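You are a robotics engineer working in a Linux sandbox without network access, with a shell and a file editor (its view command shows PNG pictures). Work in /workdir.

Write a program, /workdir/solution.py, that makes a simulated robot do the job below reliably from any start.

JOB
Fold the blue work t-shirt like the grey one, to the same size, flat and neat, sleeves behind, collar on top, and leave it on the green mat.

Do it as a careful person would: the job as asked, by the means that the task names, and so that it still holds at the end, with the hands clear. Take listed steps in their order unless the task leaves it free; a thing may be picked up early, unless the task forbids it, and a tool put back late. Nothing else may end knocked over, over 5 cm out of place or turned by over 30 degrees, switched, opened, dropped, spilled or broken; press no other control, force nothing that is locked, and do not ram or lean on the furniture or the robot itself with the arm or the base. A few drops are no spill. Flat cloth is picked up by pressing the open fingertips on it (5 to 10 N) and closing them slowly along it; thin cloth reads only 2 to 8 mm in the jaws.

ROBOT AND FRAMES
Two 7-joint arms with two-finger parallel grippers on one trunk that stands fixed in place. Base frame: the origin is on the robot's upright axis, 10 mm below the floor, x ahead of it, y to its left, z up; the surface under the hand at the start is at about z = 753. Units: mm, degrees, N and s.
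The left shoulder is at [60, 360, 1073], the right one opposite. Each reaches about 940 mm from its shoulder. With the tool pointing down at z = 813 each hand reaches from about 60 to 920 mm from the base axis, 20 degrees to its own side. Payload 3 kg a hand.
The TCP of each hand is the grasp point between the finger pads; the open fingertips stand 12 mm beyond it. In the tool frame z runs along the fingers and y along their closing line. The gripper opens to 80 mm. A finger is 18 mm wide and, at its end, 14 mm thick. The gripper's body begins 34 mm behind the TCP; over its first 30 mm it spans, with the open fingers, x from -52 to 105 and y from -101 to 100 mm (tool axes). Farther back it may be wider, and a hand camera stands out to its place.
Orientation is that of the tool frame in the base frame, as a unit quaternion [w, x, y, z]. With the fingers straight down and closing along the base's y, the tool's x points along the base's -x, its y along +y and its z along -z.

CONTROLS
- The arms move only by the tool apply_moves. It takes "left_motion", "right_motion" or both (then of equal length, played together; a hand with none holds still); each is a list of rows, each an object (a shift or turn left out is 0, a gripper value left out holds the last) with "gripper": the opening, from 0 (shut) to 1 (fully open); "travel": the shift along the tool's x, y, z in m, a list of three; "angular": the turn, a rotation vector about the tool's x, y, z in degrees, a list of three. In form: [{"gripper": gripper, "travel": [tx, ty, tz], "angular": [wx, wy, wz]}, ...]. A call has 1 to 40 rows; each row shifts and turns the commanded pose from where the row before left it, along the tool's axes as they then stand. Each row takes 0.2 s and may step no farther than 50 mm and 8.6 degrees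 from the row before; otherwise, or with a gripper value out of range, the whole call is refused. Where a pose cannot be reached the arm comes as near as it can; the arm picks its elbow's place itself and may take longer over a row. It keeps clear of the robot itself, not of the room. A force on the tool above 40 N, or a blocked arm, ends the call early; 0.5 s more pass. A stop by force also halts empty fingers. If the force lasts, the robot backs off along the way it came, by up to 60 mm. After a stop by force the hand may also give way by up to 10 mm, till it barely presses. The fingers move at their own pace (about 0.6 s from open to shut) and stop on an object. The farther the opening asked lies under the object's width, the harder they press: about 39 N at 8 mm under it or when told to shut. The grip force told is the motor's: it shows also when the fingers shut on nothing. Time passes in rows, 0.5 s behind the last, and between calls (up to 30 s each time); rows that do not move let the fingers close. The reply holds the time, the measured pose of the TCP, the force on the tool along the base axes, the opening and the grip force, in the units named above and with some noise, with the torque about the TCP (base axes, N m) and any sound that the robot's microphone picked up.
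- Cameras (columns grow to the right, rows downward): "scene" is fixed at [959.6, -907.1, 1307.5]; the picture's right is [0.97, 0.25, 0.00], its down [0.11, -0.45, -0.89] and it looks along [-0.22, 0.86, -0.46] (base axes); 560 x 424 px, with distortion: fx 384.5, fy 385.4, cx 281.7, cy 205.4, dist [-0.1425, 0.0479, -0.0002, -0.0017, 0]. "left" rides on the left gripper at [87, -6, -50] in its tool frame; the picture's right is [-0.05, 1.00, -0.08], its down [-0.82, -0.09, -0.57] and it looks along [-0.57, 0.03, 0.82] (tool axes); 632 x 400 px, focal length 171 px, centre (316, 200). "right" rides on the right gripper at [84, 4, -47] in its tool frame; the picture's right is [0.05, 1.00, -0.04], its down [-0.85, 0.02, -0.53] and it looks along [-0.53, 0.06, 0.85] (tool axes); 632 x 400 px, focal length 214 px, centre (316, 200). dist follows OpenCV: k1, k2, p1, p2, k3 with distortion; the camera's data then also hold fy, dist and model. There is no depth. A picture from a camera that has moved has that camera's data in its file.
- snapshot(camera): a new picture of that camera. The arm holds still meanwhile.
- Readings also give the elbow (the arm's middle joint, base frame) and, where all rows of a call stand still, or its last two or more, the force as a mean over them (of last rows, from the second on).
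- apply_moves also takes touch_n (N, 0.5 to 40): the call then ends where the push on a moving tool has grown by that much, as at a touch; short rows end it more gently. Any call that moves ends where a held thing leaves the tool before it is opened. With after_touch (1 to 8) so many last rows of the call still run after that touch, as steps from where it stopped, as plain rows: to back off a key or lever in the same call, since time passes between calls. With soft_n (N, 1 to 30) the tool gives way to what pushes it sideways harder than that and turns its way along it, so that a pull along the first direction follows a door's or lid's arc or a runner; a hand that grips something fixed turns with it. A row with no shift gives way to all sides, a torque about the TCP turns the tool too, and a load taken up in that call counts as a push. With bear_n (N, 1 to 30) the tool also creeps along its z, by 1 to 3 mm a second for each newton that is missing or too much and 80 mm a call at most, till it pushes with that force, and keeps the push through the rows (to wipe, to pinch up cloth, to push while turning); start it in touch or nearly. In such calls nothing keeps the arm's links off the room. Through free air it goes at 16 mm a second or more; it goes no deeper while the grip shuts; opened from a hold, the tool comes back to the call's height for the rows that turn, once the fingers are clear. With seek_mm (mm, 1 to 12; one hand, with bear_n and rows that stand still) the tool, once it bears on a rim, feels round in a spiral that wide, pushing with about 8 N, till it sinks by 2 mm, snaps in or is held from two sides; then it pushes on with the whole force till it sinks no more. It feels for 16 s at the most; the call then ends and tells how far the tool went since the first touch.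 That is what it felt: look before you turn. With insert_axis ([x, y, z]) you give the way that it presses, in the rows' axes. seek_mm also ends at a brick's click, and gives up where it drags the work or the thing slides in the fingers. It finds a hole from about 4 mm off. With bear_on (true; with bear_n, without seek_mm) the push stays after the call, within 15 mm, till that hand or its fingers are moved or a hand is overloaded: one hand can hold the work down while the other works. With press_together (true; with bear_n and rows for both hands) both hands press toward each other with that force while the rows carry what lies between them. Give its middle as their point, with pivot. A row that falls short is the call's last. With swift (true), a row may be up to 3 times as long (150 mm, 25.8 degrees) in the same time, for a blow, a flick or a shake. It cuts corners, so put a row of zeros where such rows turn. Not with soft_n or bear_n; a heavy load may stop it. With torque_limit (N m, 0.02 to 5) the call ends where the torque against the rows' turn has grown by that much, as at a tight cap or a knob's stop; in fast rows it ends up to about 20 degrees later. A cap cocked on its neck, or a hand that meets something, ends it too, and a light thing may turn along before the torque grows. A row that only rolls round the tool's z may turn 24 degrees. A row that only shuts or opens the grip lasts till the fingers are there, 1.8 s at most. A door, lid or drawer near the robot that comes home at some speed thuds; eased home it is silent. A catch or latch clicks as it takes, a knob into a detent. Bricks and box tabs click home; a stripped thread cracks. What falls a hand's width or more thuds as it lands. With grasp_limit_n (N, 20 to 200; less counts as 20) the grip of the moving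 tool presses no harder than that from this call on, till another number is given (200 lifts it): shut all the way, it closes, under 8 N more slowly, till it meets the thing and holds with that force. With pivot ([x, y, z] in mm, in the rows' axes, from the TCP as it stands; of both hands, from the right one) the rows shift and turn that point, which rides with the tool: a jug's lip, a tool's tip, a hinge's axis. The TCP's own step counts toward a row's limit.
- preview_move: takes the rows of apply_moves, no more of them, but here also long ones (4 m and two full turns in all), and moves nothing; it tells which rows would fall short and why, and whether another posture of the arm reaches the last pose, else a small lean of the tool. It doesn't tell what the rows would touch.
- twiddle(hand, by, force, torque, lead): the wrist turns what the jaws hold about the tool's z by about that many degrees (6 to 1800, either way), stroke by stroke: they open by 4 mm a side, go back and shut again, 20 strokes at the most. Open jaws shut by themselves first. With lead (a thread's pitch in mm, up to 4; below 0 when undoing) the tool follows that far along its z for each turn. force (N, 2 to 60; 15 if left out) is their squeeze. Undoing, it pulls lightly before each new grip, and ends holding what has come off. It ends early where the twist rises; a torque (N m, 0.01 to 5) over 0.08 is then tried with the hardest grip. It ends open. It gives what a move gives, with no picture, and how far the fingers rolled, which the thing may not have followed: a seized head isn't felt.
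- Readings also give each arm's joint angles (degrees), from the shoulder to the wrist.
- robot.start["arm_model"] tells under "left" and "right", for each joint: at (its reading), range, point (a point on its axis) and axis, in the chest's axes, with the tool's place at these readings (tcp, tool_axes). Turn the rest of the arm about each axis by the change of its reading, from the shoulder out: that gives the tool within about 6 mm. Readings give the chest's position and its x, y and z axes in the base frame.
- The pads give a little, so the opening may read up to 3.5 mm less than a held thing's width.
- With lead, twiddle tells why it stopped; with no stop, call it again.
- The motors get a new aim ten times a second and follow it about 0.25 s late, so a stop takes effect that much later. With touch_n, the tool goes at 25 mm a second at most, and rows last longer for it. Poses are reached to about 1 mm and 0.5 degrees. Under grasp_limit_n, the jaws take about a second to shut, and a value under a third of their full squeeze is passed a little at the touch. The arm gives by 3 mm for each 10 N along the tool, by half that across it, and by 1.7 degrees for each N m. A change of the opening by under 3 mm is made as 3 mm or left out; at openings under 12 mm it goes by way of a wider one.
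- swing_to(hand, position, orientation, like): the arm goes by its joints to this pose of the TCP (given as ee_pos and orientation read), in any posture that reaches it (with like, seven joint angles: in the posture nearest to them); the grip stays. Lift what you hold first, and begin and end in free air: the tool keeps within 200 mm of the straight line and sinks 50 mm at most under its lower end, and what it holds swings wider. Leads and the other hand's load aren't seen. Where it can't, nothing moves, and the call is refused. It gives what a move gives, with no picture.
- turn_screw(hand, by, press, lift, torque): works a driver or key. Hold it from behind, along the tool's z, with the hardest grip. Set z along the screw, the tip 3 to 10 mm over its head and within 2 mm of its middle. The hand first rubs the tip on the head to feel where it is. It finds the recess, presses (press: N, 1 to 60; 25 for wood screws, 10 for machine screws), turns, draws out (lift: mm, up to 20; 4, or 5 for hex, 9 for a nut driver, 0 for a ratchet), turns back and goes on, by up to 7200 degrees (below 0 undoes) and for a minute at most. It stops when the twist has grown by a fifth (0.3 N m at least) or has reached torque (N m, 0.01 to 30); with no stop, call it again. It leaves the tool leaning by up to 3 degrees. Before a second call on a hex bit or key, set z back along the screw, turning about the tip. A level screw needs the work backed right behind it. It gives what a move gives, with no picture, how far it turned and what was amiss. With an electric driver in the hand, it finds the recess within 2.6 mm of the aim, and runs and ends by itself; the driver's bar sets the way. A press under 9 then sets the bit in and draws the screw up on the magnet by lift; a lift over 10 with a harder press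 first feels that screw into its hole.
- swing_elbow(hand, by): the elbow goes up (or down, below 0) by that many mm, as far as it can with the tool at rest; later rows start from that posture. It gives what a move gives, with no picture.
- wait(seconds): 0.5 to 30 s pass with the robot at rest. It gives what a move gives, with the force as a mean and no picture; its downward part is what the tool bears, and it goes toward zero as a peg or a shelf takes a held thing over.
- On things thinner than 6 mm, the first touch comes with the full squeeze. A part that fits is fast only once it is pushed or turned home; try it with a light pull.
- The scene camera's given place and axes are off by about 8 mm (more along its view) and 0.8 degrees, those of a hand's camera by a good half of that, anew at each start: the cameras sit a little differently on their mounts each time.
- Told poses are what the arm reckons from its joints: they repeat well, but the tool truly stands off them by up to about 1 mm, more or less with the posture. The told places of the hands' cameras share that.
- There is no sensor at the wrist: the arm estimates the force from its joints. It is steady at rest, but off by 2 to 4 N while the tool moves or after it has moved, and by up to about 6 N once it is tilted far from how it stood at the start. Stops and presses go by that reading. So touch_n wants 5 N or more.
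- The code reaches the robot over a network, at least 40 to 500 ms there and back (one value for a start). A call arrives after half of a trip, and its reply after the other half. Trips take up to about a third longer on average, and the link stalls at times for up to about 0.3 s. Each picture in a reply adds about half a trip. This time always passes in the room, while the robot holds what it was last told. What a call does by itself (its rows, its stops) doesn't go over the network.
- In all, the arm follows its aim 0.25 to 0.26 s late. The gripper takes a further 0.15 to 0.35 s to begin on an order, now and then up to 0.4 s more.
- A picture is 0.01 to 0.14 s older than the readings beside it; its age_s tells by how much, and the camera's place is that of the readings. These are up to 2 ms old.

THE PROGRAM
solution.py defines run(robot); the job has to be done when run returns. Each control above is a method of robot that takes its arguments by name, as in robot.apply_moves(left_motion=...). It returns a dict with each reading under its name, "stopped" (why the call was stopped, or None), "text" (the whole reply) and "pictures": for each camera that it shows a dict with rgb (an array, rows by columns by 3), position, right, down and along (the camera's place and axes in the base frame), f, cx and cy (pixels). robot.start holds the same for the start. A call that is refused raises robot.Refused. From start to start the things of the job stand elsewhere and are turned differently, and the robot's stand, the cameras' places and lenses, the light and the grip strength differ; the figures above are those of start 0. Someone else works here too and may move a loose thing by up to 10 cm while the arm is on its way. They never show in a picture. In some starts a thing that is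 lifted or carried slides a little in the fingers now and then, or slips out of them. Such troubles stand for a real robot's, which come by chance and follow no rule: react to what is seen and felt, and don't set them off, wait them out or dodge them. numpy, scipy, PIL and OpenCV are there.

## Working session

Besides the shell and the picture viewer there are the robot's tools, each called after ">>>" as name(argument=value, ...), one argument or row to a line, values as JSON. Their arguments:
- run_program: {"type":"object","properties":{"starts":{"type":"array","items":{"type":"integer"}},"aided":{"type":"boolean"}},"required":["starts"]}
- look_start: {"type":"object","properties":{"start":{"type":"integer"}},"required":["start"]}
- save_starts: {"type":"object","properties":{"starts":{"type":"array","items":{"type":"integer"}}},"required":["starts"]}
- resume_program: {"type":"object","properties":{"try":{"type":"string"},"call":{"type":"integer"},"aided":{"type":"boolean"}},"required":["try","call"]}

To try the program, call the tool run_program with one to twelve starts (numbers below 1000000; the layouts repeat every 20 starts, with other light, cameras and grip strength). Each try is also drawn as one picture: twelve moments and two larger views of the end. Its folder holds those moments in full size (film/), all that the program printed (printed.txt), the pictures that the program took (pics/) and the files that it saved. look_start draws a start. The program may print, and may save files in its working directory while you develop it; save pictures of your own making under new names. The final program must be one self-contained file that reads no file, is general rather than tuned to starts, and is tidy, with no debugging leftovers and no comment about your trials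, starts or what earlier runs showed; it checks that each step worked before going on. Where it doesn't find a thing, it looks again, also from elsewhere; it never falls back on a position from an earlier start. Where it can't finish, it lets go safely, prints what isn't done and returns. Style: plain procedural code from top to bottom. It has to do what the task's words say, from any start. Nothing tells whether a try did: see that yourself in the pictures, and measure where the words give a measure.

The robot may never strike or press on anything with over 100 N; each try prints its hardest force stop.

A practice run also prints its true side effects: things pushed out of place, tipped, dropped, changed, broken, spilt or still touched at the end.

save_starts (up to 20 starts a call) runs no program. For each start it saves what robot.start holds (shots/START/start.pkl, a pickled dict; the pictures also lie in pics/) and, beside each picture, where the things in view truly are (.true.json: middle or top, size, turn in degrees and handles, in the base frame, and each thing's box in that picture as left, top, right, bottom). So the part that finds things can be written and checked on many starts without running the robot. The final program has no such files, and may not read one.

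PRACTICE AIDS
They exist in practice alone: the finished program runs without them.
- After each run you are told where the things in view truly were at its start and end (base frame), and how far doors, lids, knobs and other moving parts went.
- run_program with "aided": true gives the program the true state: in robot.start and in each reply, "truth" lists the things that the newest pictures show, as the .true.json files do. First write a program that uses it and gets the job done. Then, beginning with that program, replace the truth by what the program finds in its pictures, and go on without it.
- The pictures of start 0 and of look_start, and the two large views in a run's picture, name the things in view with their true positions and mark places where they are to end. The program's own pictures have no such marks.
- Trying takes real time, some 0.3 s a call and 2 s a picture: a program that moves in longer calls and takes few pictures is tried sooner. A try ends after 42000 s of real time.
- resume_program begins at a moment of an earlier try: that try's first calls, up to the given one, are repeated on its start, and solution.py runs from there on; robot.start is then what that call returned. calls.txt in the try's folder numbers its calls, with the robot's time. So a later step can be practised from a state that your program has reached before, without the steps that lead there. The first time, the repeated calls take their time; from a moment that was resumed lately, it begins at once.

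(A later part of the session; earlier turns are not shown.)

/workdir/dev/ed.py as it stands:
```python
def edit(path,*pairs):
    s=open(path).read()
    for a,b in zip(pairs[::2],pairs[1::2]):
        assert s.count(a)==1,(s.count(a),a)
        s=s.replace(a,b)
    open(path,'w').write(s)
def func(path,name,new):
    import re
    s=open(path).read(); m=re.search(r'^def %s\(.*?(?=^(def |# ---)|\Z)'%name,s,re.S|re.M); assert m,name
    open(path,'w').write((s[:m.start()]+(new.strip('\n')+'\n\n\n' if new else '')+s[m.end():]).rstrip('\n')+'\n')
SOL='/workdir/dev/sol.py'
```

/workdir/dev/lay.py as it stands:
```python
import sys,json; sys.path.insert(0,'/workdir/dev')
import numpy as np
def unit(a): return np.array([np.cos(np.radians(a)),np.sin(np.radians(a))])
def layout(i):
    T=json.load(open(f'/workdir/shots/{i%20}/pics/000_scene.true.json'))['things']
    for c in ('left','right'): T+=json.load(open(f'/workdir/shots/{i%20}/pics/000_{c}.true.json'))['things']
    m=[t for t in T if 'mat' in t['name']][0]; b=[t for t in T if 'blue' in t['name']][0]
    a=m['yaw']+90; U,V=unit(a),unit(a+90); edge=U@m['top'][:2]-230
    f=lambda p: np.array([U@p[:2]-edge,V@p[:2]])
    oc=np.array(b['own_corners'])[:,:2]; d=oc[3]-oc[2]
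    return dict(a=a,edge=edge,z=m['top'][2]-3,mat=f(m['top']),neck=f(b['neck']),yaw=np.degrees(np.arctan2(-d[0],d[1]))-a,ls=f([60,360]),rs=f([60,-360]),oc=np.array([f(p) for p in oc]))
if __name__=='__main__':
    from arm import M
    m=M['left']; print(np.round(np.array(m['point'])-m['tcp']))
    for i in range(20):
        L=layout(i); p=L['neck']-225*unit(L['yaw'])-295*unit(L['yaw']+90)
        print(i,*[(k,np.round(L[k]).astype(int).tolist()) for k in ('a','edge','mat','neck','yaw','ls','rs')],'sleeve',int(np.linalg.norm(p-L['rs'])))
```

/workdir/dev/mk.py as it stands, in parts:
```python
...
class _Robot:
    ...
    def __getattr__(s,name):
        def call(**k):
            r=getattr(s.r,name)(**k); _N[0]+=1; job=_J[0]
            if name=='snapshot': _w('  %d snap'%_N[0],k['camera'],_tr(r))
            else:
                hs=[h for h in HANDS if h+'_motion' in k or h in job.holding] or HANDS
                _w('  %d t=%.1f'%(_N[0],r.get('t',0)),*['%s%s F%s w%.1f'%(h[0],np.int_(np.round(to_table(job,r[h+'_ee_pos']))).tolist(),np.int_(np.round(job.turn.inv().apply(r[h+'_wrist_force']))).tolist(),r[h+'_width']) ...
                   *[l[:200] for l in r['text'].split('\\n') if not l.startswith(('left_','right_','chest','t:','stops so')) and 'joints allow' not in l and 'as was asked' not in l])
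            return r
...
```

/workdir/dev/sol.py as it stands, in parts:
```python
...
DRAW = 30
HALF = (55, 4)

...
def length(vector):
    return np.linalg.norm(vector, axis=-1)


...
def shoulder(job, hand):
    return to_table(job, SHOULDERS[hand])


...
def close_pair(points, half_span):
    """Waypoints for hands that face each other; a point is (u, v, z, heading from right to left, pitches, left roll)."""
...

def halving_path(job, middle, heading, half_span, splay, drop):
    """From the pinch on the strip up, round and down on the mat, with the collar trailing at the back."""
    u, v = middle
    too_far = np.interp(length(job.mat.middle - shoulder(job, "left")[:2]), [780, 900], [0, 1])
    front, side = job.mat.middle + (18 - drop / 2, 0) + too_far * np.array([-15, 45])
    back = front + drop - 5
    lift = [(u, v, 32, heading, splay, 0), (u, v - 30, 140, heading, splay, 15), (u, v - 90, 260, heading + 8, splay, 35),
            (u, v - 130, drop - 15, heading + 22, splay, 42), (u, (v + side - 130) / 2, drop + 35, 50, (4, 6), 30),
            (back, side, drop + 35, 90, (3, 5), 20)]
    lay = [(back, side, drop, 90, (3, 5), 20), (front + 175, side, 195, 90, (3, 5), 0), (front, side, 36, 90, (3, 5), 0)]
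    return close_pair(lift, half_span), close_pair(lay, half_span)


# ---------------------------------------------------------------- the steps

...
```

```bash
cd /workdir; sed -n 355,422p dev/sol.py; cat dev/kin.py; cat dev/res.py; cat dev/strip.py
```

```text
def find_model(job):
    """The rectangle of the folded grey shirt: a compact patch on the table, darker and less warm than it."""
    for offset in ((130, -40), (160, -140), (100, 60)):
        move(job, {"right": [(*(job.mat.middle + offset), 430, 0, 10)]}, grip=80)
        colours, seen = top_view(job, "right", 8)
        ahead, aside = np.moveaxis(MAP - job.mat.middle, -1, 0)
        seen &= (ahead > job.mat.size[0] / 2 + 8) & (ahead < 640) & (aside > -370) & (aside < 450)
        warmth = ndimage.gaussian_filter(colours @ np.float32([1, 1, -1.2]), 0.7)
        warmth -= np.percentile(warmth[:, seen.any(0)], 75, axis=1, keepdims=True)
        deepest = np.percentile(warmth[seen], 12)
        for share in (0.5, 0.6, 0.7):
            patch = largest_patch(ndimage.binary_fill_holes(seen & (warmth < share * deepest)), 5)
            if area(patch) > 40000:
                box = box_of(patch)
                if box.fill > 0.88 and 220 < min(box.size) and max(box.size) < 430:
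                    return box
    raise RuntimeError("the folded grey shirt was not found")


def blue_view(job, hand, height, sheen=0):
    colours, seen = top_view(job, hand, height)
    blue = blueness(colours)
    seen &= MAP[..., 1] > job.mat.middle[1] - job.mat.size[1] / 2 - 130
    if hand not in job.blue:
        job.blue[hand] = np.percentile(blue[seen & (abs(MAP[..., 0] - 350) < 350)], 92) - 0.4
    return seen & (blue > job.blue[hand] - sheen), seen


def look(job, places, height=5):
    """The blue shirt as the hands see it from above these places; each spot is taken from the nearest view."""
    for lift in (0, 70):
        move(job, {hand: [(*place[:2], 490 + lift, place[2], -15)] for hand, place in places.items()})
        mask, nearest = np.zeros(MAP.shape[:2], bool), np.full(MAP.shape[:2], np.inf)
        for hand, place in places.items():
            blue, seen = blue_view(job, hand, height)
            distance = np.where(seen, length(MAP - place[:2]), np.inf)
            mask = np.where(distance < nearest, blue, mask)
            nearest = np.minimum(distance, nearest)
        mask = largest_patch(mask)
        if area(mask) > 40000:
            return mask
    raise RuntimeError("the blue shirt was not found")


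def hover(job, points, mask, height=5):
    """Brings the hands over their pinches and aims them by a close look; False if the shirt lies otherwise by now."""
    move(job, {hand: [(*point[:2], HOVER, *point[2:])] for hand, point in points.items()}, grip=PINCH_OPENING)
    half, search = 60, 15
    offsets = np.stack(np.mgrid[-search:search + 1, -search:search + 1], -1) * CELL
    for hand, point in points.items():
        blue, seen = blue_view(job, hand, height, 0.15)
        i, j = np.rint((np.array(point[:2]) - MAP_CORNER) / CELL).astype(int)
        near, wide = (np.s_[i - r:i + r, j - r:j + r] for r in (half, half + search))
        blue = cv2.morphologyEx(blue[near].astype("u1"), cv2.MORPH_CLOSE, np.ones((7, 7)))
        blue = ndimage.binary_fill_holes(blue) & seen[near]
        weights = seen[near] * (1 - 2 * blue.astype("f4"))
        mismatch = cv2.matchTemplate(mask[wide].astype("f4"), weights, cv2.TM_CCORR) + blue.sum()
        best = np.unravel_index(np.argmin(mismatch + 0.6 * length(offsets) ** 2), mismatch.shape)
        if length(offsets[best]) > 26 or mismatch[best] > 0.14 * seen[near].sum():
            return False
        job.at[hand] = job.at[hand] + waypoint(0.6 * offsets[best])
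    return True


def on_shirt(shirt, down, left):
    return shirt.neck + shirt.scale * turned(np.stack([-np.asarray(down, float), left], -1), shirt.heading)

import sys; sys.path.insert(0,'/workdir/dev')
import numpy as np, sol, arm
from sol import *
from lay import layout
class K:
    def __init__(s): s.q={h:np.array(arm.M[h]['at'],float) for h in HANDS}; s.reset()
    def reset(s): s.err=0;s.gap=999;s.j6=999;s.lim=999
    def read(s):
        r={'stopped':None}
        for h in HANDS:
            x,X,_,_=arm.fk(h,s.q[h]); r[h+'_ee_pos']=x; r[h+'_orientation']=np.roll(Rotation.from_matrix(X).as_quat(),1); r[h+'_width']=5
        return r
def kmove(job,ways,step=45,grip=None):
    k=job.robot
    for pts in fine_path(job,ways,45):
        for h in pts:
            p,R=pose_of(job,h,pts[h]); k.q[h],e=arm.ik(h,k.q[h],job.turn.apply(p)+job.origin,job.turn*R); k.err=max(k.err,e); k.j6=min(k.j6,k.q[h][5])
            lo,hi=np.array(arm.M[h]['range']).T; k.lim=min(k.lim,np.minimum(k.q[h]-lo,hi-k.q[h]).min())
        k.gap=min(k.gap,arm.gap(k.q['left'],k.q['right']))
        job.at.update(pts)
    job.reading=k.read()
sol.move=kmove
POLY=[(3,0),(-19,77),(-2,93),(39,208),(151,375),(283,293),(263,245),(338,242),(392,327),(516,249),(375,-247),(263,-245),(283,-293),(151,-375),(39,-208),(-2,-93),(-19,-77)]
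def mask_of(sh):
    m=np.zeros(MAP.shape[:2],'u1'); P=(on_shirt(sh,*np.array(POLY,float).T)-MAP_CORNER)/CELL
    cv2.fillPoly(m,[np.int32(P[:,::-1].round())],1); return m>0

W=SimpleNamespace()
def poly(P):
    m=np.zeros(MAP.shape[:2],'u1'); P=(np.array(P,float)-MAP_CORNER)/CELL
    cv2.fillPoly(m,[np.int32(P[:,::-1].round())],1); return m>0
def rect(job,u0,u1):
    L=lane_middle(job); return poly([(u0,L-365),(u1,L-365),(u1,L+290),(u0,L+290)])
def klook(job,places,height=5):
    sol.move(job,{h:[(*p[:2],490,p[2],-15)] for h,p in places.items()}); return W.mask()
def khover(job,pts,mask,height=5):
    sol.move(job,{h:[(*p[:2],HOVER,*p[2:])] for h,p in pts.items()}); return True
def ktake(job,least,*a,**k): sol.move(job,{h:[(*job.at[h][:2],16,*job.at[h][3:])] for h in least})
sol.look=klook; sol.hover=khover; sol.take=ktake; sol.play=lambda *a,**k:None
sol.tighten=lambda job: length(job.at["left"][:3]-job.at["right"][:3])+10
sol.fit_shirt=lambda m,s=None: W.sh
drag0=sol.drag
def kdrag(job,mask,sh):
    hand,g,turn,goal=plan_drag(job,mask,sh); r=drag0(job,mask,sh)
    W.sh=SimpleNamespace(neck=goal+turned(sh.neck-g[:2],turn),heading=sh.heading+turn,scale=1,match=1); out.append('drag %s %s'%(hand[0],np.int_(goal))); return r
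sol.drag=kdrag
def rmove(job,ways,*a,**kw):
    k=job.robot; k.reset(); kmove(job,ways)
    if k.err>3 or k.gap<14 or k.lim<1:
        f=sys._getframe(1); n=[]
        while f and len(n)<2: n.append('%s:%d'%(f.f_code.co_name,f.f_lineno)); f=f.f_back
        out.append('%s [e%d g%d l%d]'%('<'.join(n),k.err,k.gap,k.lim))
sol.move=rmove
if __name__=='__main__':
  for i in (map(int,sys.argv[1:]) if sys.argv[1:] else range(20)):
    L=layout(i); k=K()
    job=SimpleNamespace(robot=k,reading=k.read(),origin=np.r_[L['edge']*unit(L['a']),L['z']],turn=Rotation.from_euler('z',L['a'],degrees=True),at={},holding=set(),width=284,length=356,scale=None,mat=SimpleNamespace(middle=L['mat'],heading=0,size=np.array([430,440.])))
    note_places(job); out=[]
    W.sh=SimpleNamespace(neck=L['neck'],heading=L['yaw'],scale=1,match=1); W.mask=lambda: mask_of(W.sh)
    take_left_side(job); spread(job)
    W.mask=lambda: rect(job,15,490); fold_far_side(job)
    W.mask=lambda: rect(job,70,445); fold_near_side(job)
    W.mask=lambda: rect(job,175,438); fold_in_half(job)
    print(i,'; '.join(out))
"""height maps of the surveys in the given runs (table frame)"""
import sys,glob,pickle; sys.path.insert(0,'/workdir/dev')
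from util import *
from hmap import hmap
import sol
def cams_of(run,st):
    out=[]
    for f in sorted(glob.glob(run+'/pics/*.png')):
        if 'scene' in f or '/000_' in f: continue
        c=load(f); c['position']=st['turn'].inv().apply(np.array(c['position'])-st['origin'])
        for k in ('right','down','along'): c[k]=st['turn'].inv().apply(c[k])
        c['file']=f; out.append(c)
    return out
def panel(run,cams,c):
    box=(c[0]-240,c[0]+240,c[1]-240,c[1]+240)
    H,im=hmap(cams,0,box)
    l=np.log(cv2.GaussianBlur(im.astype('f4'),(0,0),0.8)+6); b=l@[-1,-1,2]; m=sol.largest_patch(b>np.percentile(b,85)-0.4)
    cnt=max(cv2.findContours(m.astype('u1'),0,1)[0],key=len); _,size,a=cv2.minAreaRect(cnt); size=np.sort(size)*1.5+1.5
    txt='%s %dx%d fill %.2f h50 %d h95 %d'%(run.split('/')[-1],*size,m.sum()*2.25/size.prod(),*np.percentile(H[m],[50,95])); print(txt)
    col=cv2.applyColorMap(np.clip(H*4*m,0,255).astype('u1'),cv2.COLORMAP_JET)[...,::-1]
    im=np.clip(im*(75/im[m].mean()),0,255).astype('u1')
    col=cv2.resize(col,None,fx=1.25,fy=1.25); im=cv2.resize(im,None,fx=1.25,fy=1.25)
    for a in range(20,390,25):
        for b in range(20,390,25):
            if m[int(a/1.25),int(b/1.25)]: cv2.putText(col,'%d'%H[int(a/1.25),int(b/1.25)],(b-7,a+4),0,0.33,(0,0,0))
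    cv2.putText(im,txt,(3,14),0,0.45,(255,0,0))
    return np.vstack([im,col])
if __name__=='__main__':
    P=[]
    for run in sys.argv[1:]:
        ss=sorted(glob.glob(run+'/survey_*.pkl'))
        if not ss: continue
        st,c=pickle.load(open(ss[-1],'rb')); cams=cams_of(run,st)
        snaps=[int(l.split()[0]) for l in open(run+'/log.txt') if ' snap ' in l]
        for s in ss:
            n=int(s[-7:-4]); k=sum(x<=n for x in snaps)
            P.append(panel(run,cams[k:k+5],pickle.load(open(s,'rb'))[1]))
    n=min(len(P),4 if len(P)!=5 and len(P)<9 else 5)
    while len(P)%n: P.append(0*P[0])
    Image.fromarray(np.vstack([np.hstack(P[i:i+n]) for i in range(0,len(P),n)])).save('/workdir/pics/t.png')
from res import *
import re
def strip(run,s):
    st,c=pickle.load(open(s,'rb')); cams=cams_of(run,st); L=[l for l in open(run+'/log.txt') if ' snap ' in l]
    k=sum(int(l.split()[0])<=int(s[-7:-4]) for l in L); cs=cams[k:k+10]; T=np.array(re.findall(r'\[(-?\d+), (-?\d+), -?\d+\]',L[k]),float)
    parts=[hmap(cs[i::2],0,(c[0]-195,c[0]+195,c[1]-390*i,c[1]+390*(1-i))) for i in (0,1)]
    ms=[];ims=[]
    for H,im in parts:
        l=np.log(cv2.GaussianBlur(im.astype('f4'),(0,0),0.8)+6); b=l@[-1,-1,2]; m=sol.largest_patch(b>np.percentile(b,85)-0.4); ms.append(m); ims.append(np.clip(im*(85/im[m].mean()),0,255).astype('u1'))
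    m=np.hstack(ms); im=np.hstack(ims); H=np.hstack([p[0] for p in parts])
    col=np.ascontiguousarray(cv2.applyColorMap(np.clip(H*6*m,0,255).astype('u1'),cv2.COLORMAP_JET)[...,::-1])
    px=lambda p:(int((c[1]+390-p[1])/1.5),int((c[0]+195-p[0])/1.5))
    ed=[]
    for d in (60,200,340,480,600):
        j=min(max(px(T[4]+(0,d))[0],0),m.shape[1]-1); i=np.flatnonzero(m[:,j])
        if len(i): ed.append('%d+%d'%(c[0]+195-1.5*i[0]-T[4][0],T[4][0]-(c[0]+195-1.5*i[-1])))
    print(run.split('/')[-1],ed,'len',int(m.any(0).sum()*1.5),L[k].split()[-1])
    for a in range(15,255,22):
        for b in range(15,515,25):
            if m[a,b]: cv2.putText(col,'%d'%H[a,b],(b-7,a+4),0,0.33,(0,0,0))
    for i,p in enumerate(T): cv2.circle(im,px(p),3,[(255,255,0),(0,255,0),(0,255,0),(255,255,0),(255,0,255)][i],-1)
    cv2.putText(im,run.split('/')[-1],(3,12),0,0.42,(255,0,0))
    return np.vstack([im,col])
P=[strip(run,s) for run in sys.argv[1:] for s in sorted(glob.glob(run+'/strip_*.pkl'))]
n=min(3,len(P)) if len(P)!=4 else 2
while len(P)%n: P.append(0*P[0])
Image.fromarray(np.vstack([np.hstack(P[i:i+n]) for i in range(0,len(P),n)])).save('/workdir/pics/t.png')
```

```bash
cd /workdir; ls runs/028_start13 runs/028_start13/film; cat runs/028_start13/log.txt | cut -c1-190 | tail -120
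```

```text
runs/028_start13:
calls.txt
film
film.png
log.txt
pics
printed.txt
solution.py
state_008.pkl
state_010.pkl
state_013.pkl
state_015.pkl
state_024.pkl
state_027.pkl
state_033.pkl
state_036.pkl
state_037.pkl
state_047.pkl
state_049.pkl
state_051.pkl
state_055.pkl
state_065.pkl
state_068.pkl
state_071.pkl
state_075.pkl
state_100.pkl
state_104.pkl
state_107.pkl
strip_085.pkl
survey_121.pkl

runs/028_start13/film:
00_0s.png
01_23s.png
02_38s.png
03_61s.png
04_71s.png
05_88s.png
06_99s.png
07_121s.png
08_142s.png
09_168s.png
10_190s.png
11_216s.png
spread from call 36
  37 t=77.1 l[-22, 278, 597] F[0, 1, 0] w3.5 r[-17, -308, 517] F[-1, 0, 1] w2.6
tighten from call 37
  38 t=78.0 l[-20, 290, 602] F[-1, 0, 0] w3.5 r[-17, -308, 517] F[-1, 0, 1] w2.9
  39 t=78.8 l[-19, 303, 603] F[0, -1, -1] w3.8 r[-17, -308, 517] F[0, 1, 1] w2.9
  40 t=79.6 l[-20, 314, 605] F[0, -3, -1] w3.8 r[-17, -308, 517] F[-1, 2, 1] w2.9
  41 t=80.5 l[-20, 326, 607] F[-2, -4, -1] w3.8 r[-17, -307, 518] F[-1, 4, 1] w2.9
  42 t=81.3 l[-21, 334, 607] F[-2, -4, -1] w3.8 r[-17, -307, 518] F[-1, 4, 2] w2.9
  43 t=82.2 l[-20, 342, 608] F[-1, -5, -2] w3.8 r[-17, -306, 518] F[-1, 5, 2] w2.9
 -> tighten 653.4308657422421  
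  44 t=87.7 l[474, 340, 23] F[-2, -4, 2] w3.8 r[380, -307, 27] F[-1, 5, 1] w2.9
  45 t=88.5 l[474, 333, 24] F[-2, -2, 1] w3.8 r[382, -297, 26] F[-1, 2, 1] w2.9
  46 t=94.2 l[474, 335, 22] F[-1, 0, 1] w45.4 r[382, -298, 26] F[-1, 1, 2] w2.6
  47 t=95.5 l[473, 331, 94] F[-1, 2, 1] w45.4 r[382, -298, 26] F[0, 1, 2] w2.6
fold_far_side from call 47
  48 t=99.0 l[280, 231, 490] F[-1, 1, 1] w45.4 r[382, -298, 25] F[-1, 1, 0] w2.6
  49 snap left TRUTH corners [[457, 305, 9], [101, 340, 28], [-23, -161, -56], [299, -94, 1]] neck [285, -304, 5] top 34
hover from call 49
  50 t=102.0 l[406, 326, 101] F[-2, 2, 1] w60.5 r[382, -298, 26] F[0, 1, 1] w2.6
  51 snap left TRUTH corners [[457, 305, 9], [101, 340, 28], [-23, -161, -56], [299, -94, 1]] neck [285, -304, 5] top 34
 -> hover True {'left': [404.0, 326.0, 100.0, -92.0, 0.0, 0.0], 'right': [381.0, -295.0, 26.0, 90.0, 0.0, 0.0]} {'left': [405.0, 328.0, -92.0]}
pinch from call 51
  52 t=103.5 l[403, 326, 16] F[-1, 1, 2] w60.5 r[382, -298, 26] F[-1, 1, 1] w2.6
  53 t=104.7 l[403, 327, 15] F[-3, 2, 4] w60.5 r[382, -298, 26] F[-1, 1, 1] w2.6
  54 t=108.5 l[404, 326, 15] F[0, 2, 7] w4.8 r[382, -298, 26] F[-1, 1, 1] w2.6
 -> pinch None  
  55 t=112.1 l[99, 291, 257] F[0, 2, 0] w4.8 r[101, -310, 300] F[-1, -1, 2] w2.6
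tighten from call 55
  56 t=113.0 l[101, 304, 259] F[-2, 0, 0] w4.8 r[101, -310, 300] F[-2, -1, 1] w2.6
  57 t=113.8 l[100, 316, 259] F[0, 0, 0] w4.8 r[101, -310, 300] F[-2, -1, 0] w2.6
  58 t=114.8 l[100, 329, 257] F[0, -1, 0] w4.8 r[101, -310, 300] F[-2, 0, 0] w2.6
  59 t=115.7 l[100, 340, 257] F[-2, -2, -1] w4.8 r[102, -310, 300] F[-2, 1, 0] w2.6
  60 t=116.5 l[100, 353, 256] F[-1, -4, 1] w4.8 r[102, -309, 300] F[-2, 3, 0] w2.6
  61 t=117.3 l[101, 361, 256] F[0, -6, 0] w4.8 r[102, -309, 300] F[-2, 5, 0] w2.6
 -> tighten 673.4352521896319  
  62 t=120.8 l[430, 364, 25] F[-2, -5, 2] w4.8 r[434, -308, 27] F[-1, 4, 0] w2.9
  63 t=121.8 l[431, 356, 24] F[-2, -1, 0] w4.8 r[436, -303, 26] F[-1, 1, 1] w2.9
  64 t=123.7 l[430, 356, 23] F[-1, 2, 0] w35.8 r[435, -304, 25] F[0, -1, 2] w35.8
  65 t=125.1 l[430, 353, 94] F[-1, 1, -1] w35.8 r[434, -299, 96] F[-1, 0, 1] w35.8
fold_near_side from call 65
  66 t=128.3 l[260, 162, 490] F[-2, 2, 1] w35.8 r[261, -201, 490] F[-1, 0, -1] w35.8
  67 snap left TRUTH corners [[374, 334, 2], [148, 351, 17], [-5, -150, 6], [235, -164, 8]] neck [337, -292, 5] top 28
  68 snap right TRUTH corners [[374, 334, 2], [148, 351, 17], [-5, -150, 6], [235, -164, 8]] neck [337, -292, 5] top 28
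hover from call 68
  69 t=131.5 l[247, 321, 100] F[-1, 1, 1] w59.8 r[210, -262, 101] F[-1, -1, 0] w59.8
  70 snap left TRUTH corners [[374, 334, 2], [148, 351, 17], [-5, -150, 6], [235, -164, 8]] neck [337, -292, 5] top 28
  71 snap right TRUTH corners [[374, 334, 2], [148, 351, 17], [-5, -150, 6], [235, -164, 8]] neck [337, -292, 5] top 28
 -> hover True {'left': [252.0, 318.0, 100.0, -93.0, 0.0, 0.0], 'right': [213.0, -262.0, 100.0, 87.0, 0.0, 0.0]} {'left': [247.0, 322.0, -93.0], 'right': [212.0, -262.0, 87.0]}
pinch from call 71
  72 t=133.2 l[252, 319, 18] F[0, 1, 2] w59.8 r[212, -263, 20] F[-1, 0, 2] w59.8
  73 t=134.5 l[252, 318, 15] F[-2, 1, 4] w59.8 r[213, -262, 18] F[-2, 0, 5] w59.8
  74 t=142.1 l[253, 318, 15] F[0, 2, 7] w3.8 r[213, -262, 18] F[-3, 0, 7] w2.9
 -> pinch None  
  75 t=144.9 l[445, 318, 208] F[-2, 1, 0] w3.8 r[413, -272, 235] F[-1, -1, 0] w2.6
tighten from call 75
  76 t=145.8 l[447, 330, 211] F[0, 0, 0] w3.8 r[413, -271, 235] F[-1, -1, 0] w2.6
  77 t=146.7 l[447, 342, 211] F[-1, -1, 0] w3.8 r[413, -271, 235] F[-1, -1, 0] w2.6
  78 t=147.6 l[447, 352, 210] F[-2, 0, 0] w3.8 r[413, -271, 235] F[-1, 0, 0] w2.6
  79 t=148.4 l[449, 366, 210] F[-2, -2, 0] w3.8 r[413, -271, 235] F[0, 1, 0] w2.6
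  80 t=149.2 l[448, 376, 210] F[-1, -3, -1] w3.8 r[413, -270, 235] F[0, 3, 0] w2.6
  81 t=150.0 l[450, 387, 209] F[-2, -6, -1] w3.8 r[413, -269, 235] F[0, 5, 0] w2.6
 -> tighten 660.640016863783  
  82 t=152.9 l[222, 398, 24] F[0, -6, 0] w3.8 r[183, -260, 28] F[1, 6, 1] w2.6
  83 t=153.7 l[221, 392, 24] F[-2, -1, 1] w3.8 r[183, -253, 26] F[0, 1, 2] w2.6
  84 t=154.9 l[221, 392, 24] F[-1, 3, 2] w35.8 r[182, -253, 24] F[-1, -1, 0] w35.8
  85 t=156.3 l[221, 388, 94] F[-2, 1, -1] w35.8 r[183, -251, 96] F[-1, -1, 1] w35.8
survey from call 85
  86 t=158.3 l[280, 165, 301] F[-2, 1, 0] w79.7 r[281, -214, 301] F[-1, 0, 0] w80.0
  87 snap left TRUTH corners [[329, 377, 2], [299, 395, 2], [363, -141, 9], [236, -154, 5]] neck [295, -238, 5] top 35
  88 snap right TRUTH corners [[329, 377, 2], [299, 395, 2], [363, -141, 9], [236, -154, 5]] neck [295, -238, 5] top 35
  89 t=160.5 l[211, 166, 300] F[-3, 3, 1] w79.7 r[210, -215, 299] F[1, 0, -1] w80.0
  90 snap left TRUTH corners [[329, 377, 2], [299, 395, 2], [363, -141, 9], [236, -154, 5]] neck [295, -238, 5] top 35
  91 snap right TRUTH corners [[329, 377, 2], [299, 395, 2], [363, -141, 9], [236, -154, 5]] neck [295, -238, 5] top 35
  92 t=162.9 l[280, 95, 300] F[-2, 1, 0] w79.7 r[279, -283, 300] F[-2, 0, 0] w80.0
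  93 snap left TRUTH corners [[329, 377, 2], [299, 395, 2], [363, -141, 9], [236, -154, 5]] neck [295, -238, 5] top 35
  94 snap right TRUTH corners [[329, 377, 2], [299, 395, 2], [363, -141, 9], [236, -154, 5]] neck [295, -238, 5] top 35
  95 t=165.5 l[339, 164, 299] F[-1, 3, 1] w79.7 r[340, -215, 301] F[-1, 0, 0] w80.0
  96 snap left TRUTH corners [[329, 377, 2], [299, 395, 2], [363, -141, 9], [236, -154, 5]] neck [295, -238, 5] top 35
  97 snap right TRUTH corners [[329, 377, 2], [299, 395, 2], [363, -141, 9], [236, -154, 5]] neck [295, -238, 5] top 35
  98 t=167.9 l[281, 236, 299] F[-1, 2, 1] w79.7 r[281, -146, 299] F[0, 1, 0] w80.0
  99 snap left TRUTH corners [[329, 377, 2], [299, 395, 2], [363, -141, 9], [236, -154, 5]] neck [295, -238, 5] top 35
  100 snap right TRUTH corners [[329, 377, 2], [299, 395, 2], [363, -141, 9], [236, -154, 5]] neck [295, -238, 5] top 35
fold_in_half from call 100
  101 t=170.7 l[260, 160, 490] F[-1, 0, 1] w79.7 r[260, -199, 490] F[1, 1, 1] w80.0
  102 snap left TRUTH corners [[329, 377, 2], [299, 395, 2], [363, -141, 9], [236, -154, 5]] neck [295, -238, 5] top 35
  103 snap right TRUTH corners [[329, 377, 2], [299, 395, 2], [363, -141, 9], [236, -154, 5]] neck [295, -238, 5] top 35
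  104 t=174.1 l[354, 290, 301] F[-1, 1, 1] w79.7 r[205, -110, 300] F[-2, -1, 3] w80.0
hover from call 104
  105 t=177.2 l[384, 86, 100] F[0, 3, 1] w59.5 r[225, 92, 100] F[-2, -1, 1] w60.2
  106 snap left TRUTH corners [[329, 377, 2], [299, 395, 2], [363, -141, 9], [236, -154, 5]] neck [295, -238, 5] top 35
  107 snap right TRUTH corners [[329, 377, 2], [299, 395, 2], [363, -141, 9], [236, -154, 5]] neck [295, -238, 5] top 35
 -> hover True {'left': [385.0, 87.0, 100.0, -183.0, 10.0, 0.0], 'right': [232.0, 94.0, 100.0, -3.0, 16.0, 0.0]} {'left': [384.0, 86.0, -183.0, 10.0, 0.0], 'right': [225.0, 93.0, -3.0, 16.0]
pinch from call 107
  108 t=179.0 l[384, 86, 21] F[-1, 1, 1] w59.5 r[226, 93, 21] F[0, -1, 2] w60.2
  109 t=180.2 l[384, 86, 17] F[0, 3, 5] w59.5 r[226, 93, 19] F[-2, -1, 5] w60.2
  110 t=183.7 l[384, 85, 17] F[0, 2, 7] w6.7 r[227, 93, 18] F[0, -2, 8] w7.0
 -> pinch None  
  111 t=190.5 l[404, -248, 385] F[-2, 0, 0] w6.4 r[405, -418, 388] F[-1, 2, 1] w6.7
  112 t=195.3 l[81, -248, 61] F[0, -1, 1] w6.1 r[77, -421, 55] F[-2, 2, 3] w6.7 left hand out of reach, approached as far as the arm can: row 19 (row 19: the arm would meet the other arm; sh
  113 t=196.1 l[68, -248, 49] F[-1, -1, 0] w6.1 r[55, -419, 36] F[0, 2, 2] w6.7 left hand out of reach, approached as far as the arm can: row 1 (row 1: the arm would meet the other arm; shor
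  114 t=196.9 l[67, -248, 47] F[0, -2, 0] w6.1 r[54, -420, 36] F[0, 3, 2] w6.7 left hand out of reach, approached as far as the arm can: row 1 (row 1: the arm would meet the other arm; short
  115 t=197.7 l[66, -248, 47] F[0, -2, 1] w6.1 r[55, -419, 36] F[0, 1, 2] w6.7 left hand out of reach, approached as far as the arm can: row 1 (row 1: the arm would meet the other arm; short
  116 t=198.6 l[64, -248, 45] F[0, 0, 1] w6.1 r[54, -419, 37] F[0, 1, 1] w6.7 left hand out of reach, approached as far as the arm can: row 1 (row 1: the arm would meet the other arm; short 
  117 t=199.4 l[62, -248, 44] F[2, 0, 1] w6.1 r[55, -420, 36] F[0, 1, 2] w6.7 left hand out of reach, approached as far as the arm can: row 1 (row 1: the arm would meet the other arm; short 
  118 t=200.7 l[62, -248, 43] F[0, 2, 1] w40.3 r[55, -420, 36] F[-1, -1, 1] w39.7
  119 t=202.1 l[54, -248, 105] F[-1, 1, -1] w40.3 r[54, -420, 105] F[-2, -1, 4] w39.7
  120 t=204.2 l[135, -8, 256] F[-1, 0, 0] w40.3 r[185, -458, 256] F[-2, -2, 2] w39.7
  121 t=206.9 l[251, 400, 400] F[-2, 0, 1] w40.3
survey from call 121
  122 t=209.2 r[269, -377, 300] F[-3, 1, 1] w79.7
  123 snap right TRUTH corners [[328, -299, 15], [340, -461, 10], [309, -342, 16], [297, -361, 8]] neck [368, -338, 5] top 42
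  124 t=210.6 r[197, -378, 300] F[-2, 1, 0] w79.7
  125 snap right TRUTH corners [[328, -299, 15], [340, -461, 10], [309, -342, 16], [297, -361, 8]] neck [368, -338, 5] top 42
  126 t=212.2 r[268, -458, 300] F[-2, 0, 0] w79.7
  127 snap right TRUTH corners [[328, -299, 15], [340, -461, 10], [309, -342, 16], [297, -361, 8]] neck [368, -338, 5] top 42
  128 t=213.6 r[338, -376, 301] F[-2, 0, 1] w79.7
  129 snap right TRUTH corners [[328, -299, 15], [340, -461, 10], [309, -342, 16], [297, -361, 8]] neck [368, -338, 5] top 42
  130 t=215.8 r[269, -297, 300] F[-1, -1, 2] w79.7
  131 snap right TRUTH corners [[328, -299, 15], [340, -461, 10], [309, -342, 16], [297, -361, 8]] neck [368, -338, 5] top 42
1868 s real
```

View /workdir/runs/028_start13/film.png

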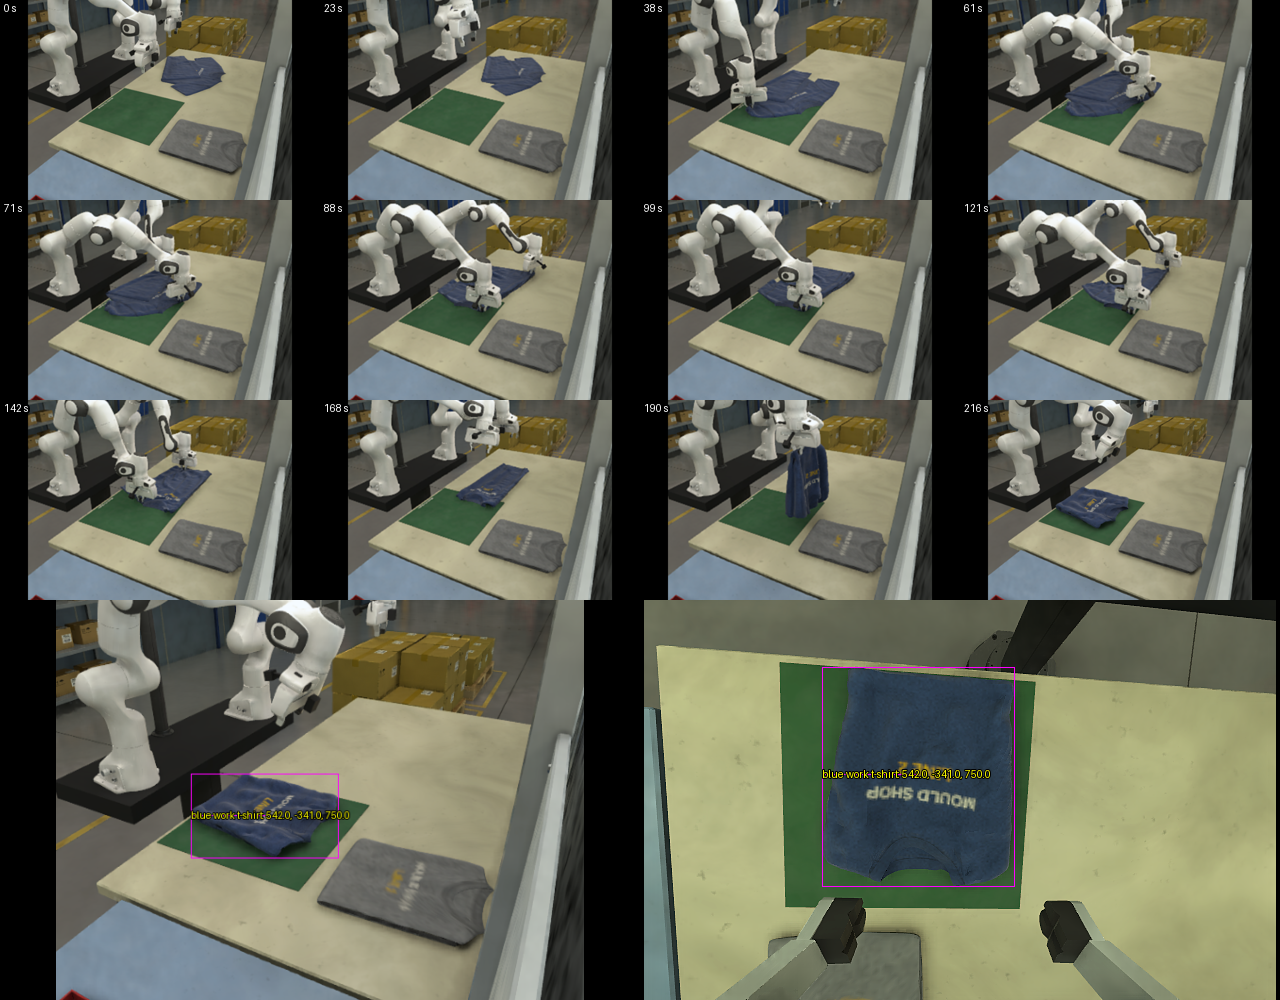

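View /workdir/start0/pics/000_scene.png

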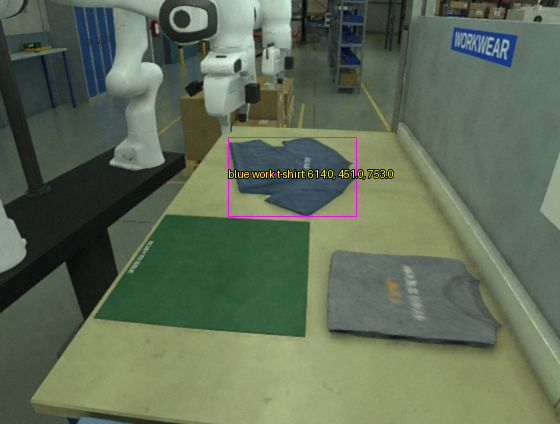

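```bash
cd /workdir; cat shots/0/pics/000_scene.true.json; cat runs/028_start13/printed.txt | tail -30 | cut -c1-700
```

```text
{"time_s": 0.0, "things": [{"name": "green mat", "top": [629.0, -207.0, 753.0], "size": [440.0, 430.0], "yaw": -80.0}, {"name": "blue work t-shirt", "centre": [614.0, 451.0, 753.0], "corners": [[651.0, 827.0, 752.0], [315.0, 633.0, 760.0], [783.0, 77.0, 752.0], [866.0, 264.0, 751.0]], "top_z": 767.0, "own_corners": [[423.0, 731.0, 752.0], [751.0, 367.0, 758.0], [799.0, 99.0, 751.0], [674.0, 812.0, 751.0]], "lies_open": 0.75, "neck": [866.0, 478.0, 752.0], "box": [228, 137, 356, 216]}]}top 42
```

```bash
cd /workdir; ls -d runs/01[6-9]* runs/02[0-2]*; tail -32 runs/019*/solution.py | cut -c1-260; head -5 runs/028_start3/calls.txt | cut -c1-300; grep -n "out of reach" runs/028_start3/log.txt runs/028_start4/log.txt | cut -c1-330 | head -12
```

```text
runs/016_start1
runs/017_start1
runs/018_start1
runs/019_start1
runs/020_start1
runs/021_start1
runs/022_start0
runs/022_start1
runs/022_start2
runs/022_start3
runs/022_start4
runs/022_start5
runs/022_start6
runs/022_start7
runs/022_start8
runs/022_start9
    t=time.time()
    for k in range(4):
        r=note(robot.apply_moves(**{h+'_motion':[{'gripper':op/80}]*4 for h in g},bear_n=force)); log('bear',g)
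        if all(5<r[h+'_wrist_force'][2]<13 for h in g): break
    rows=[{'gripper':x/80} for x in np.linspace(op,18,4)[1:]]+[{'gripper':0}]
    for k in range(3):
        r=note(robot.apply_moves(**{h+'_motion':rows for h in g},bear_n=force,grasp_limit_n=100))
        log('pinch %.1fs'%(time.time()-t),g)
        if not r['stopped']: break
        rows=[x for x in rows if x['gripper']*80<max(r[h+'_width'] for h in g)-4] or rows[-1:]
    return r
def run(robot):
    note(robot.start)
    zt=747; a=-3
    c=np.array([606,-16.])
    def pair(c,a,z,ll=0,lr=0,d=78,sl=8,sr=12):
        R=lambda yaw,s,tw,l: tool(0,l,a-90)*DOWN.inv()*tool(yaw,s,tw)
        return {'left':(P3(c+d*unit(a),zt+z),R(a-180,sl,a+180,ll)),'right':(P3(c-d*unit(a),zt+z),R(a,sr,a,lr))}
    def both(ps,step=30):
        go(robot,{h:[p[h] for p in ps] for h in HANDS},step=step)
    go(robot,{'left':[((650,200,1050),tool(-90)),pair(c,a,100)['left']],'right':[((480,-200,1050),tool(0)),pair(c,a,100)['right']]},step=49,turn=8.5,grip={h:60/80 for h in HANDS})
    pinch(robot,{h:(p[:2],R) for h,(p,R) in pair(c,a,0,d=75).items()},zt,dz=22)
    m=np.array([501,-274.])+10*unit(84); U=unit(-6); V=unit(87)
    both([pair(c,a,30),pair(c-30*V,a,140,15,0),pair(c-100*V,a+5,260,35,0)])
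    snap(robot,'left',1);snap(robot,'right');snap(robot,'scene')
    both([pair(c-160*V,a+15,350,45,0),pair(c-170*V,a+30,400,45,0,sl=4,sr=8),pair(m+185*U,84,400,40,15,sl=4,sr=4)])
    snap(robot,'left',1);snap(robot,'right');snap(robot,'scene')
    both([pair(m+30*U,84,200,15,0,sl=4,sr=4),pair(m-155*U,84,34,0,-18,sl=4,sr=4)])
    snap(robot,'left',1);snap(robot,'right')
    release(robot,HANDS,40)
    go(robot,{'left':[((450,100,1000),tool(-50))],'right':[((450,-380,1000),tool(50))]},step=49)
    view(robot)
1 2.2 s apply_moves
2 3.1 s apply_moves
3 3.2 s snapshot
4 6.7 s apply_moves
5 13.4 s apply_moves
runs/028_start3/log.txt:147:  108 t=170.1 l[356, -214, 384] F[1, 0, 0] w5.3 r[313, -375, 382] F[0, -1, -1] w7.0 left hand out of reach, approached as far as the arm can: row 23 (row 23: joint 1 at its end (1 is at the shoulder); short by 15.0 mm and 5.0 degrees)
runs/028_start3/log.txt:148:  109 t=171.1 l[355, -215, 384] F[1, -1, 0] w5.3 r[326, -381, 384] F[0, 1, -2] w7.0 left hand out of reach, approached as far as the arm can: row 1 (row 1: joint 1 at its end (1 is at the shoulder); short by 15.0 mm and 5.0 degrees)
runs/028_start3/log.txt:149:  110 t=171.9 l[355, -216, 384] F[0, 0, 0] w5.3 r[346, -390, 387] F[-1, 3, -1] w7.0 left hand out of reach, approached as far as the arm can: row 1 (row 1: joint 1 at its end (1 is at the shoulder); short by 23.0 mm and 8.0 degrees)
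runs/028_start3/log.txt:150:  111 t=172.7 l[354, -216, 384] F[1, -4, 0] w5.3 r[359, -398, 387] F[-1, 5, 0] w7.0 left hand out of reach, approached as far as the arm can: row 1 (row 1: joint 1 at its end (1 is at the shoulder); short by 20.0 mm and 7.0 degrees)
runs/028_start3/log.txt:151:  112 t=173.7 l[355, -218, 384] F[2, -7, 0] w5.3 r[374, -403, 386] F[-3, 8, -2] w7.0 left hand out of reach, approached as far as the arm can: row 1 (row 1: joint 1 at its end (1 is at the shoulder); short by 19.0 mm and 7.0 degrees)
runs/028_start3/log.txt:152:  113 t=174.6 l[354, -218, 384] F[3, -9, 1] w5.5 r[384, -408, 387] F[-4, 15, -2] w7.0 left hand out of reach, approached as far as the arm can: row 1 (row 1: joint 1 at its end (1 is at the shoulder); short by 19.0 mm and 7.0 degrees)
runs/028_start4/log.txt:154:  113 t=179.3 l[376, -105, 383] F[-2, -2, 0] w5.6 r[342, -267, 383] F[1, 3, -1] w6.3 left hand out of reach, approached as far as the arm can: row 24 (row 24: joint 1 at its end (1 is at the shoulder); short by 11.0 mm and 5.0 degrees)
runs/028_start4/log.txt:155:  114 t=180.0 l[376, -106, 383] F[-1, -3, 1] w5.6 r[354, -273, 385] F[0, 4, -2] w6.3 left hand out of reach, approached as far as the arm can: row 1 (row 1: joint 1 at its end (1 is at the shoulder); short by 12.0 mm and 5.0 degrees)
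runs/028_start4/log.txt:156:  115 t=180.9 l[376, -108, 383] F[0, -7, 0] w5.6 r[371, -280, 385] F[0, 8, -2] w6.3 left hand out of reach, approached as far as the arm can: row 1 (row 1: joint 1 at its end (1 is at the shoulder); short by 17.0 mm and 7.0 degrees)
runs/028_start4/log.txt:157:  116 t=181.7 l[376, -109, 384] F[0, -11, 1] w5.6 r[385, -286, 385] F[-1, 11, -2] w6.3 left hand out of reach, approached as far as the arm can: row 1 (row 1: joint 1 at its end (1 is at the shoulder); short by 16.0 mm and 7.0 degrees)
runs/028_start4/log.txt:158:  117 t=182.4 l[375, -110, 384] F[2, -14, 1] w5.6 r[395, -290, 385] F[-3, 15, -1] w6.6 left hand out of reach, approached as far as the arm can: row 1 (row 1: joint 1 at its end (1 is at the shoulder); short by 15.0 mm and 7.0 degrees)
runs/028_start4/log.txt:159:  118 t=183.2 l[375, -111, 384] F[3, -17, 1] w5.6 r[400, -293, 386] F[-4, 17, -1] w6.6 left hand out of reach, approached as far as the arm can: row 1 (row 1: joint 1 at its end (1 is at the shoulder); short by 15.0 mm and 7.0 degrees)
```

```bash
cd /workdir; cat dev/arm.py; cat dev/lay.py; python3 -c "
import sys; sys.path.insert(0,'dev')
from lay import layout
for i in range(20):
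    L=layout(i); print(i,'a %.0f edge %.0f'%(L['a'],L['edge']),L['mat'].round(),L['neck'].round(),round(L['yaw']))
"
```

```text
import numpy as np, pickle
from scipy.spatial.transform import Rotation as Rot
M=pickle.load(open('/workdir/shots/0/start.pkl','rb'))['arm_model']
C=np.array([0,0,1073.])
def rod(a,t):
    K=np.array([[0,-a[2],a[1]],[a[2],0,-a[0]],[-a[1],a[0],0]]); return np.eye(3)+np.sin(t)*K+(1-np.cos(t))*K@K
def fk(h,q):
    m=M[h]; R=np.eye(3); t=np.zeros(3); P=[];A=[]
    for i in range(7):
        p=np.array(m['point'][i]); a=np.array(m['axis'][i]); a/=np.linalg.norm(a)
        P.append(R@p+t+C); A.append(R@a)
        Ri=rod(a,np.radians(q[i]-m['at'][i])); t=t+R@(p-Ri@p); R=R@Ri
    return R@m['tcp']+t+C, R@np.array(m['tool_axes']).T, np.array(P),np.array(A)
def ik(h,q,p,R,it=30):
    q=np.array(q,float); lo,hi=np.array(M[h]['range']).T; R=R.as_matrix()
    for k in range(it):
        x,X,P,A=fk(h,q)
        e=np.r_[(p-x)/1000,0.3*Rot.from_matrix(R@X.T).as_rotvec()]
        if np.linalg.norm(e)<2e-4 and k>1: break
        J=np.vstack([np.cross(A,x-P).T/1000,0.3*A.T])
        dq=np.degrees(J.T@np.linalg.solve(J@J.T+1e-4*np.eye(6),e))
        if k<2:
            n=np.linalg.svd(J)[2][-1]; x_=(q-(lo+hi)/2)/((hi-lo)/2); dq=dq-n*np.clip(n@(8*x_*np.array([.3,0,1,0,.5,0,0])+20*x_**7),-3,3)
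        q=np.clip(q+dq*min(1,10/np.abs(dq).max()),lo,hi)
    return q,np.linalg.norm(e)*1000
def spheres(h,q):
    x,X,P,A=fk(h,q); s=[]
    def seg(a,b,r,n=6): s.extend([np.r_[a+(b-a)*k,r] for k in np.linspace(0,1,n)])
    seg(P[1],P[2],70); seg(P[3],P[4],62,9); seg(P[4],P[6]-X[:,2]*107,55,3); seg(x-X[:,2]*250,x-X[:,2]*90,48)
    seg(x-X[:,2]*65-X[:,1]*75,x-X[:,2]*65+X[:,1]*75,33); seg(x-X[:,2]*90,x-X[:,2]*55+X[:,0]*88,22,4)
    return np.array(s)
def gap(ql,qr):
    a,b=spheres('left',ql),spheres('right',qr)
    return (np.linalg.norm(a[:,None,:3]-b[None,:,:3],axis=2)-a[:,None,3]-b[None,:,3]).min()
class Sim:
    def __init__(s): s.q={h:np.array(M[h]['at'],float) for h in M}
    def go(s,ways,say=True):
        out=[]
        for i in range(len(next(iter(ways.values())))):
            cur={h:fk(h,s.q[h])[:2] for h in ways}
            n=max(max(int(np.linalg.norm(ways[h][i][0]-cur[h][0])/40),int(np.degrees((Rot.from_matrix(cur[h][1]).inv()*ways[h][i][1]).magnitude())/8))+1 for h in ways)
            err=0;g=999;j6=999
            for k in range(1,n+1):
                for h in ways:
                    p,R=cur[h][0],Rot.from_matrix(cur[h][1]); q,Q=ways[h][i]
                    s.q[h],e=ik(h,s.q[h],p+(np.asarray(q)-p)*k/n,R*Rot.from_rotvec((R.inv()*Q).as_rotvec()*k/n)); err=max(err,e); j6=min(j6,s.q[h][5])
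                g=min(g,gap(s.q['left'],s.q['right']))
            out.append((err,g,j6))
            if say: print('err %.0f gap %.0f j6 %.0f'%(err,g,j6),*[s.q[h].round().astype(int) for h in M])
        return out
import sys,json; sys.path.insert(0,'/workdir/dev')
import numpy as np
def unit(a): return np.array([np.cos(np.radians(a)),np.sin(np.radians(a))])
def layout(i):
    T=json.load(open(f'/workdir/shots/{i%20}/pics/000_scene.true.json'))['things']
    for c in ('left','right'): T+=json.load(open(f'/workdir/shots/{i%20}/pics/000_{c}.true.json'))['things']
    m=[t for t in T if 'mat' in t['name']][0]; b=[t for t in T if 'blue' in t['name']][0]
    a=m['yaw']+90; U,V=unit(a),unit(a+90); edge=U@m['top'][:2]-230
    f=lambda p: np.array([U@p[:2]-edge,V@p[:2]])
    oc=np.array(b['own_corners'])[:,:2]; d=oc[3]-oc[2]
    return dict(a=a,edge=edge,z=m['top'][2]-3,mat=f(m['top']),neck=f(b['neck']),yaw=np.degrees(np.arctan2(-d[0],d[1]))-a,ls=f([60,360]),rs=f([60,-360]),oc=np.array([f(p) for p in oc]))
if __name__=='__main__':
    from arm import M
    m=M['left']; print(np.round(np.array(m['point'])-m['tcp']))
    for i in range(20):
        L=layout(i); p=L['neck']-225*unit(L['yaw'])-295*unit(L['yaw']+90)
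        print(i,*[(k,np.round(L[k]).astype(int).tolist()) for k in ('a','edge','mat','neck','yaw','ls','rs')],'sleeve',int(np.linalg.norm(p-L['rs'])))
0 a 10 edge 353 [ 230. -313.] [582. 320.] 0
1 a -6 edge 297 [ 230. -220.] [517. 420.] 0
2 a 3 edge 274 [ 230. -296.] [604. 307.] -6
3 a 13 edge 326 [ 230. -355.] [534. 312.] -1
4 a 0 edge 245 [ 230. -225.] [588. 493.] 11
5 a 15 edge 327 [ 230. -222.] [559. 384.] -2
6 a 9 edge 287 [ 230. -319.] [576. 348.] 5
7 a 6 edge 250 [ 230. -327.] [602. 294.] -6
8 a 1 edge 242 [ 230. -198.] [522. 420.] 2
9 a 7 edge 300 [ 230. -353.] [545. 290.] -2
10 a 3 edge 375 [ 230. -270.] [574. 386.] 6
11 a -6 edge 294 [ 230. -343.] [530. 339.] 0
12 a -1 edge 238 [ 230. -380.] [557. 267.] -4
13 a 0 edge 344 [ 230. -372.] [544. 321.] 4
14 a 1 edge 248 [ 230. -202.] [605. 445.] -2
15 a 8 edge 264 [ 230. -211.] [558. 462.] 1
16 a 9 edge 353 [ 230. -375.] [555. 253.] -5
17 a 14 edge 311 [ 230. -258.] [583. 411.] 6
18 a -1 edge 326 [ 230. -242.] [565. 398.] 2
19 a -11 edge 281 [ 230. -382.] [548. 273.] -2
```

```bash
cd /workdir/dev; cat > /tmp/e.py <<'EOF'
from ed import *
func(SOL,'halving_path','''
def halving_path(job, middle, heading, half_span, splay, drop):
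    """From the pinch on the strip up, round and down on the mat, with the collar trailing at the back."""
    u, v = middle
    too_far = np.interp(length(job.mat.middle - shoulder(job, "left")[:2]), [780, 900], [0, 40])
    front, side = job.mat.middle + (28 - drop / 2, too_far)
    back = front + drop - 5
    hung, laid = np.add(splay, HALF[2]), np.add(splay, HALF[3])
    lift = [(u, v, 32, heading, splay, 0), (u, v - 30, 140, heading, hung, 15), (u, v - 90, 260, heading + 8, hung, 35),
            (u, v - 130, drop - 15, heading + 22, hung, 42), (u, (v + side - 130) / 2, drop + 35, 50, hung, 30),
            (back, side, drop + 35, 90, hung, 20)]
    lay = [(back, side, drop, 90, hung, 20), (front + 175, side, 195, 90, hung, 0), (front, side, 36, 90, laid, 0)]
    return close_pair(lift, half_span), close_pair(lay, half_span)
''')
edit(SOL,'HALF = (55, 4)','HALF = (42, 4, 8, 0)')
edit('/workdir/dev/mk.py',"""'%s%s F%s w%.1f'%(h[0]""","""'%s%s F%s w%.1f j%s'%(h[0]""","""r[h+'_width']) for h""","""r[h+'_width'],','.join('%.0f'%x for x in r[h+'_joint angles'])) for h""")
EOF
PYTHONPATH=. python3 /tmp/e.py; python3 kin.py 2 3 4 6 13 19 10; python3 mk.py ../runs/028_start13/state_100.pkl <<< "_half(job)"
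```

```text
2 drag r [ 100 -335]
3 drag r [ 120 -535]
4 drag r [ 100 -245]
6 drag r [  80 -418]
13 drag r [ 100 -432]; fold_in_half:706<<module>:63 [e0 g53 l0]
19 drag r [ 140 -242]; spread:629<<module>:60 [e1 g429 l0]; ktake:38<fold_in_half:703 [e38 g47 l0]; fold_in_half:706<<module>:63 [e6 g51 l0]; fold_in_half:706<<module>:63 [e4 g146 l16]
10 drag l [  40 -290]; drag r [  60 -370]
```

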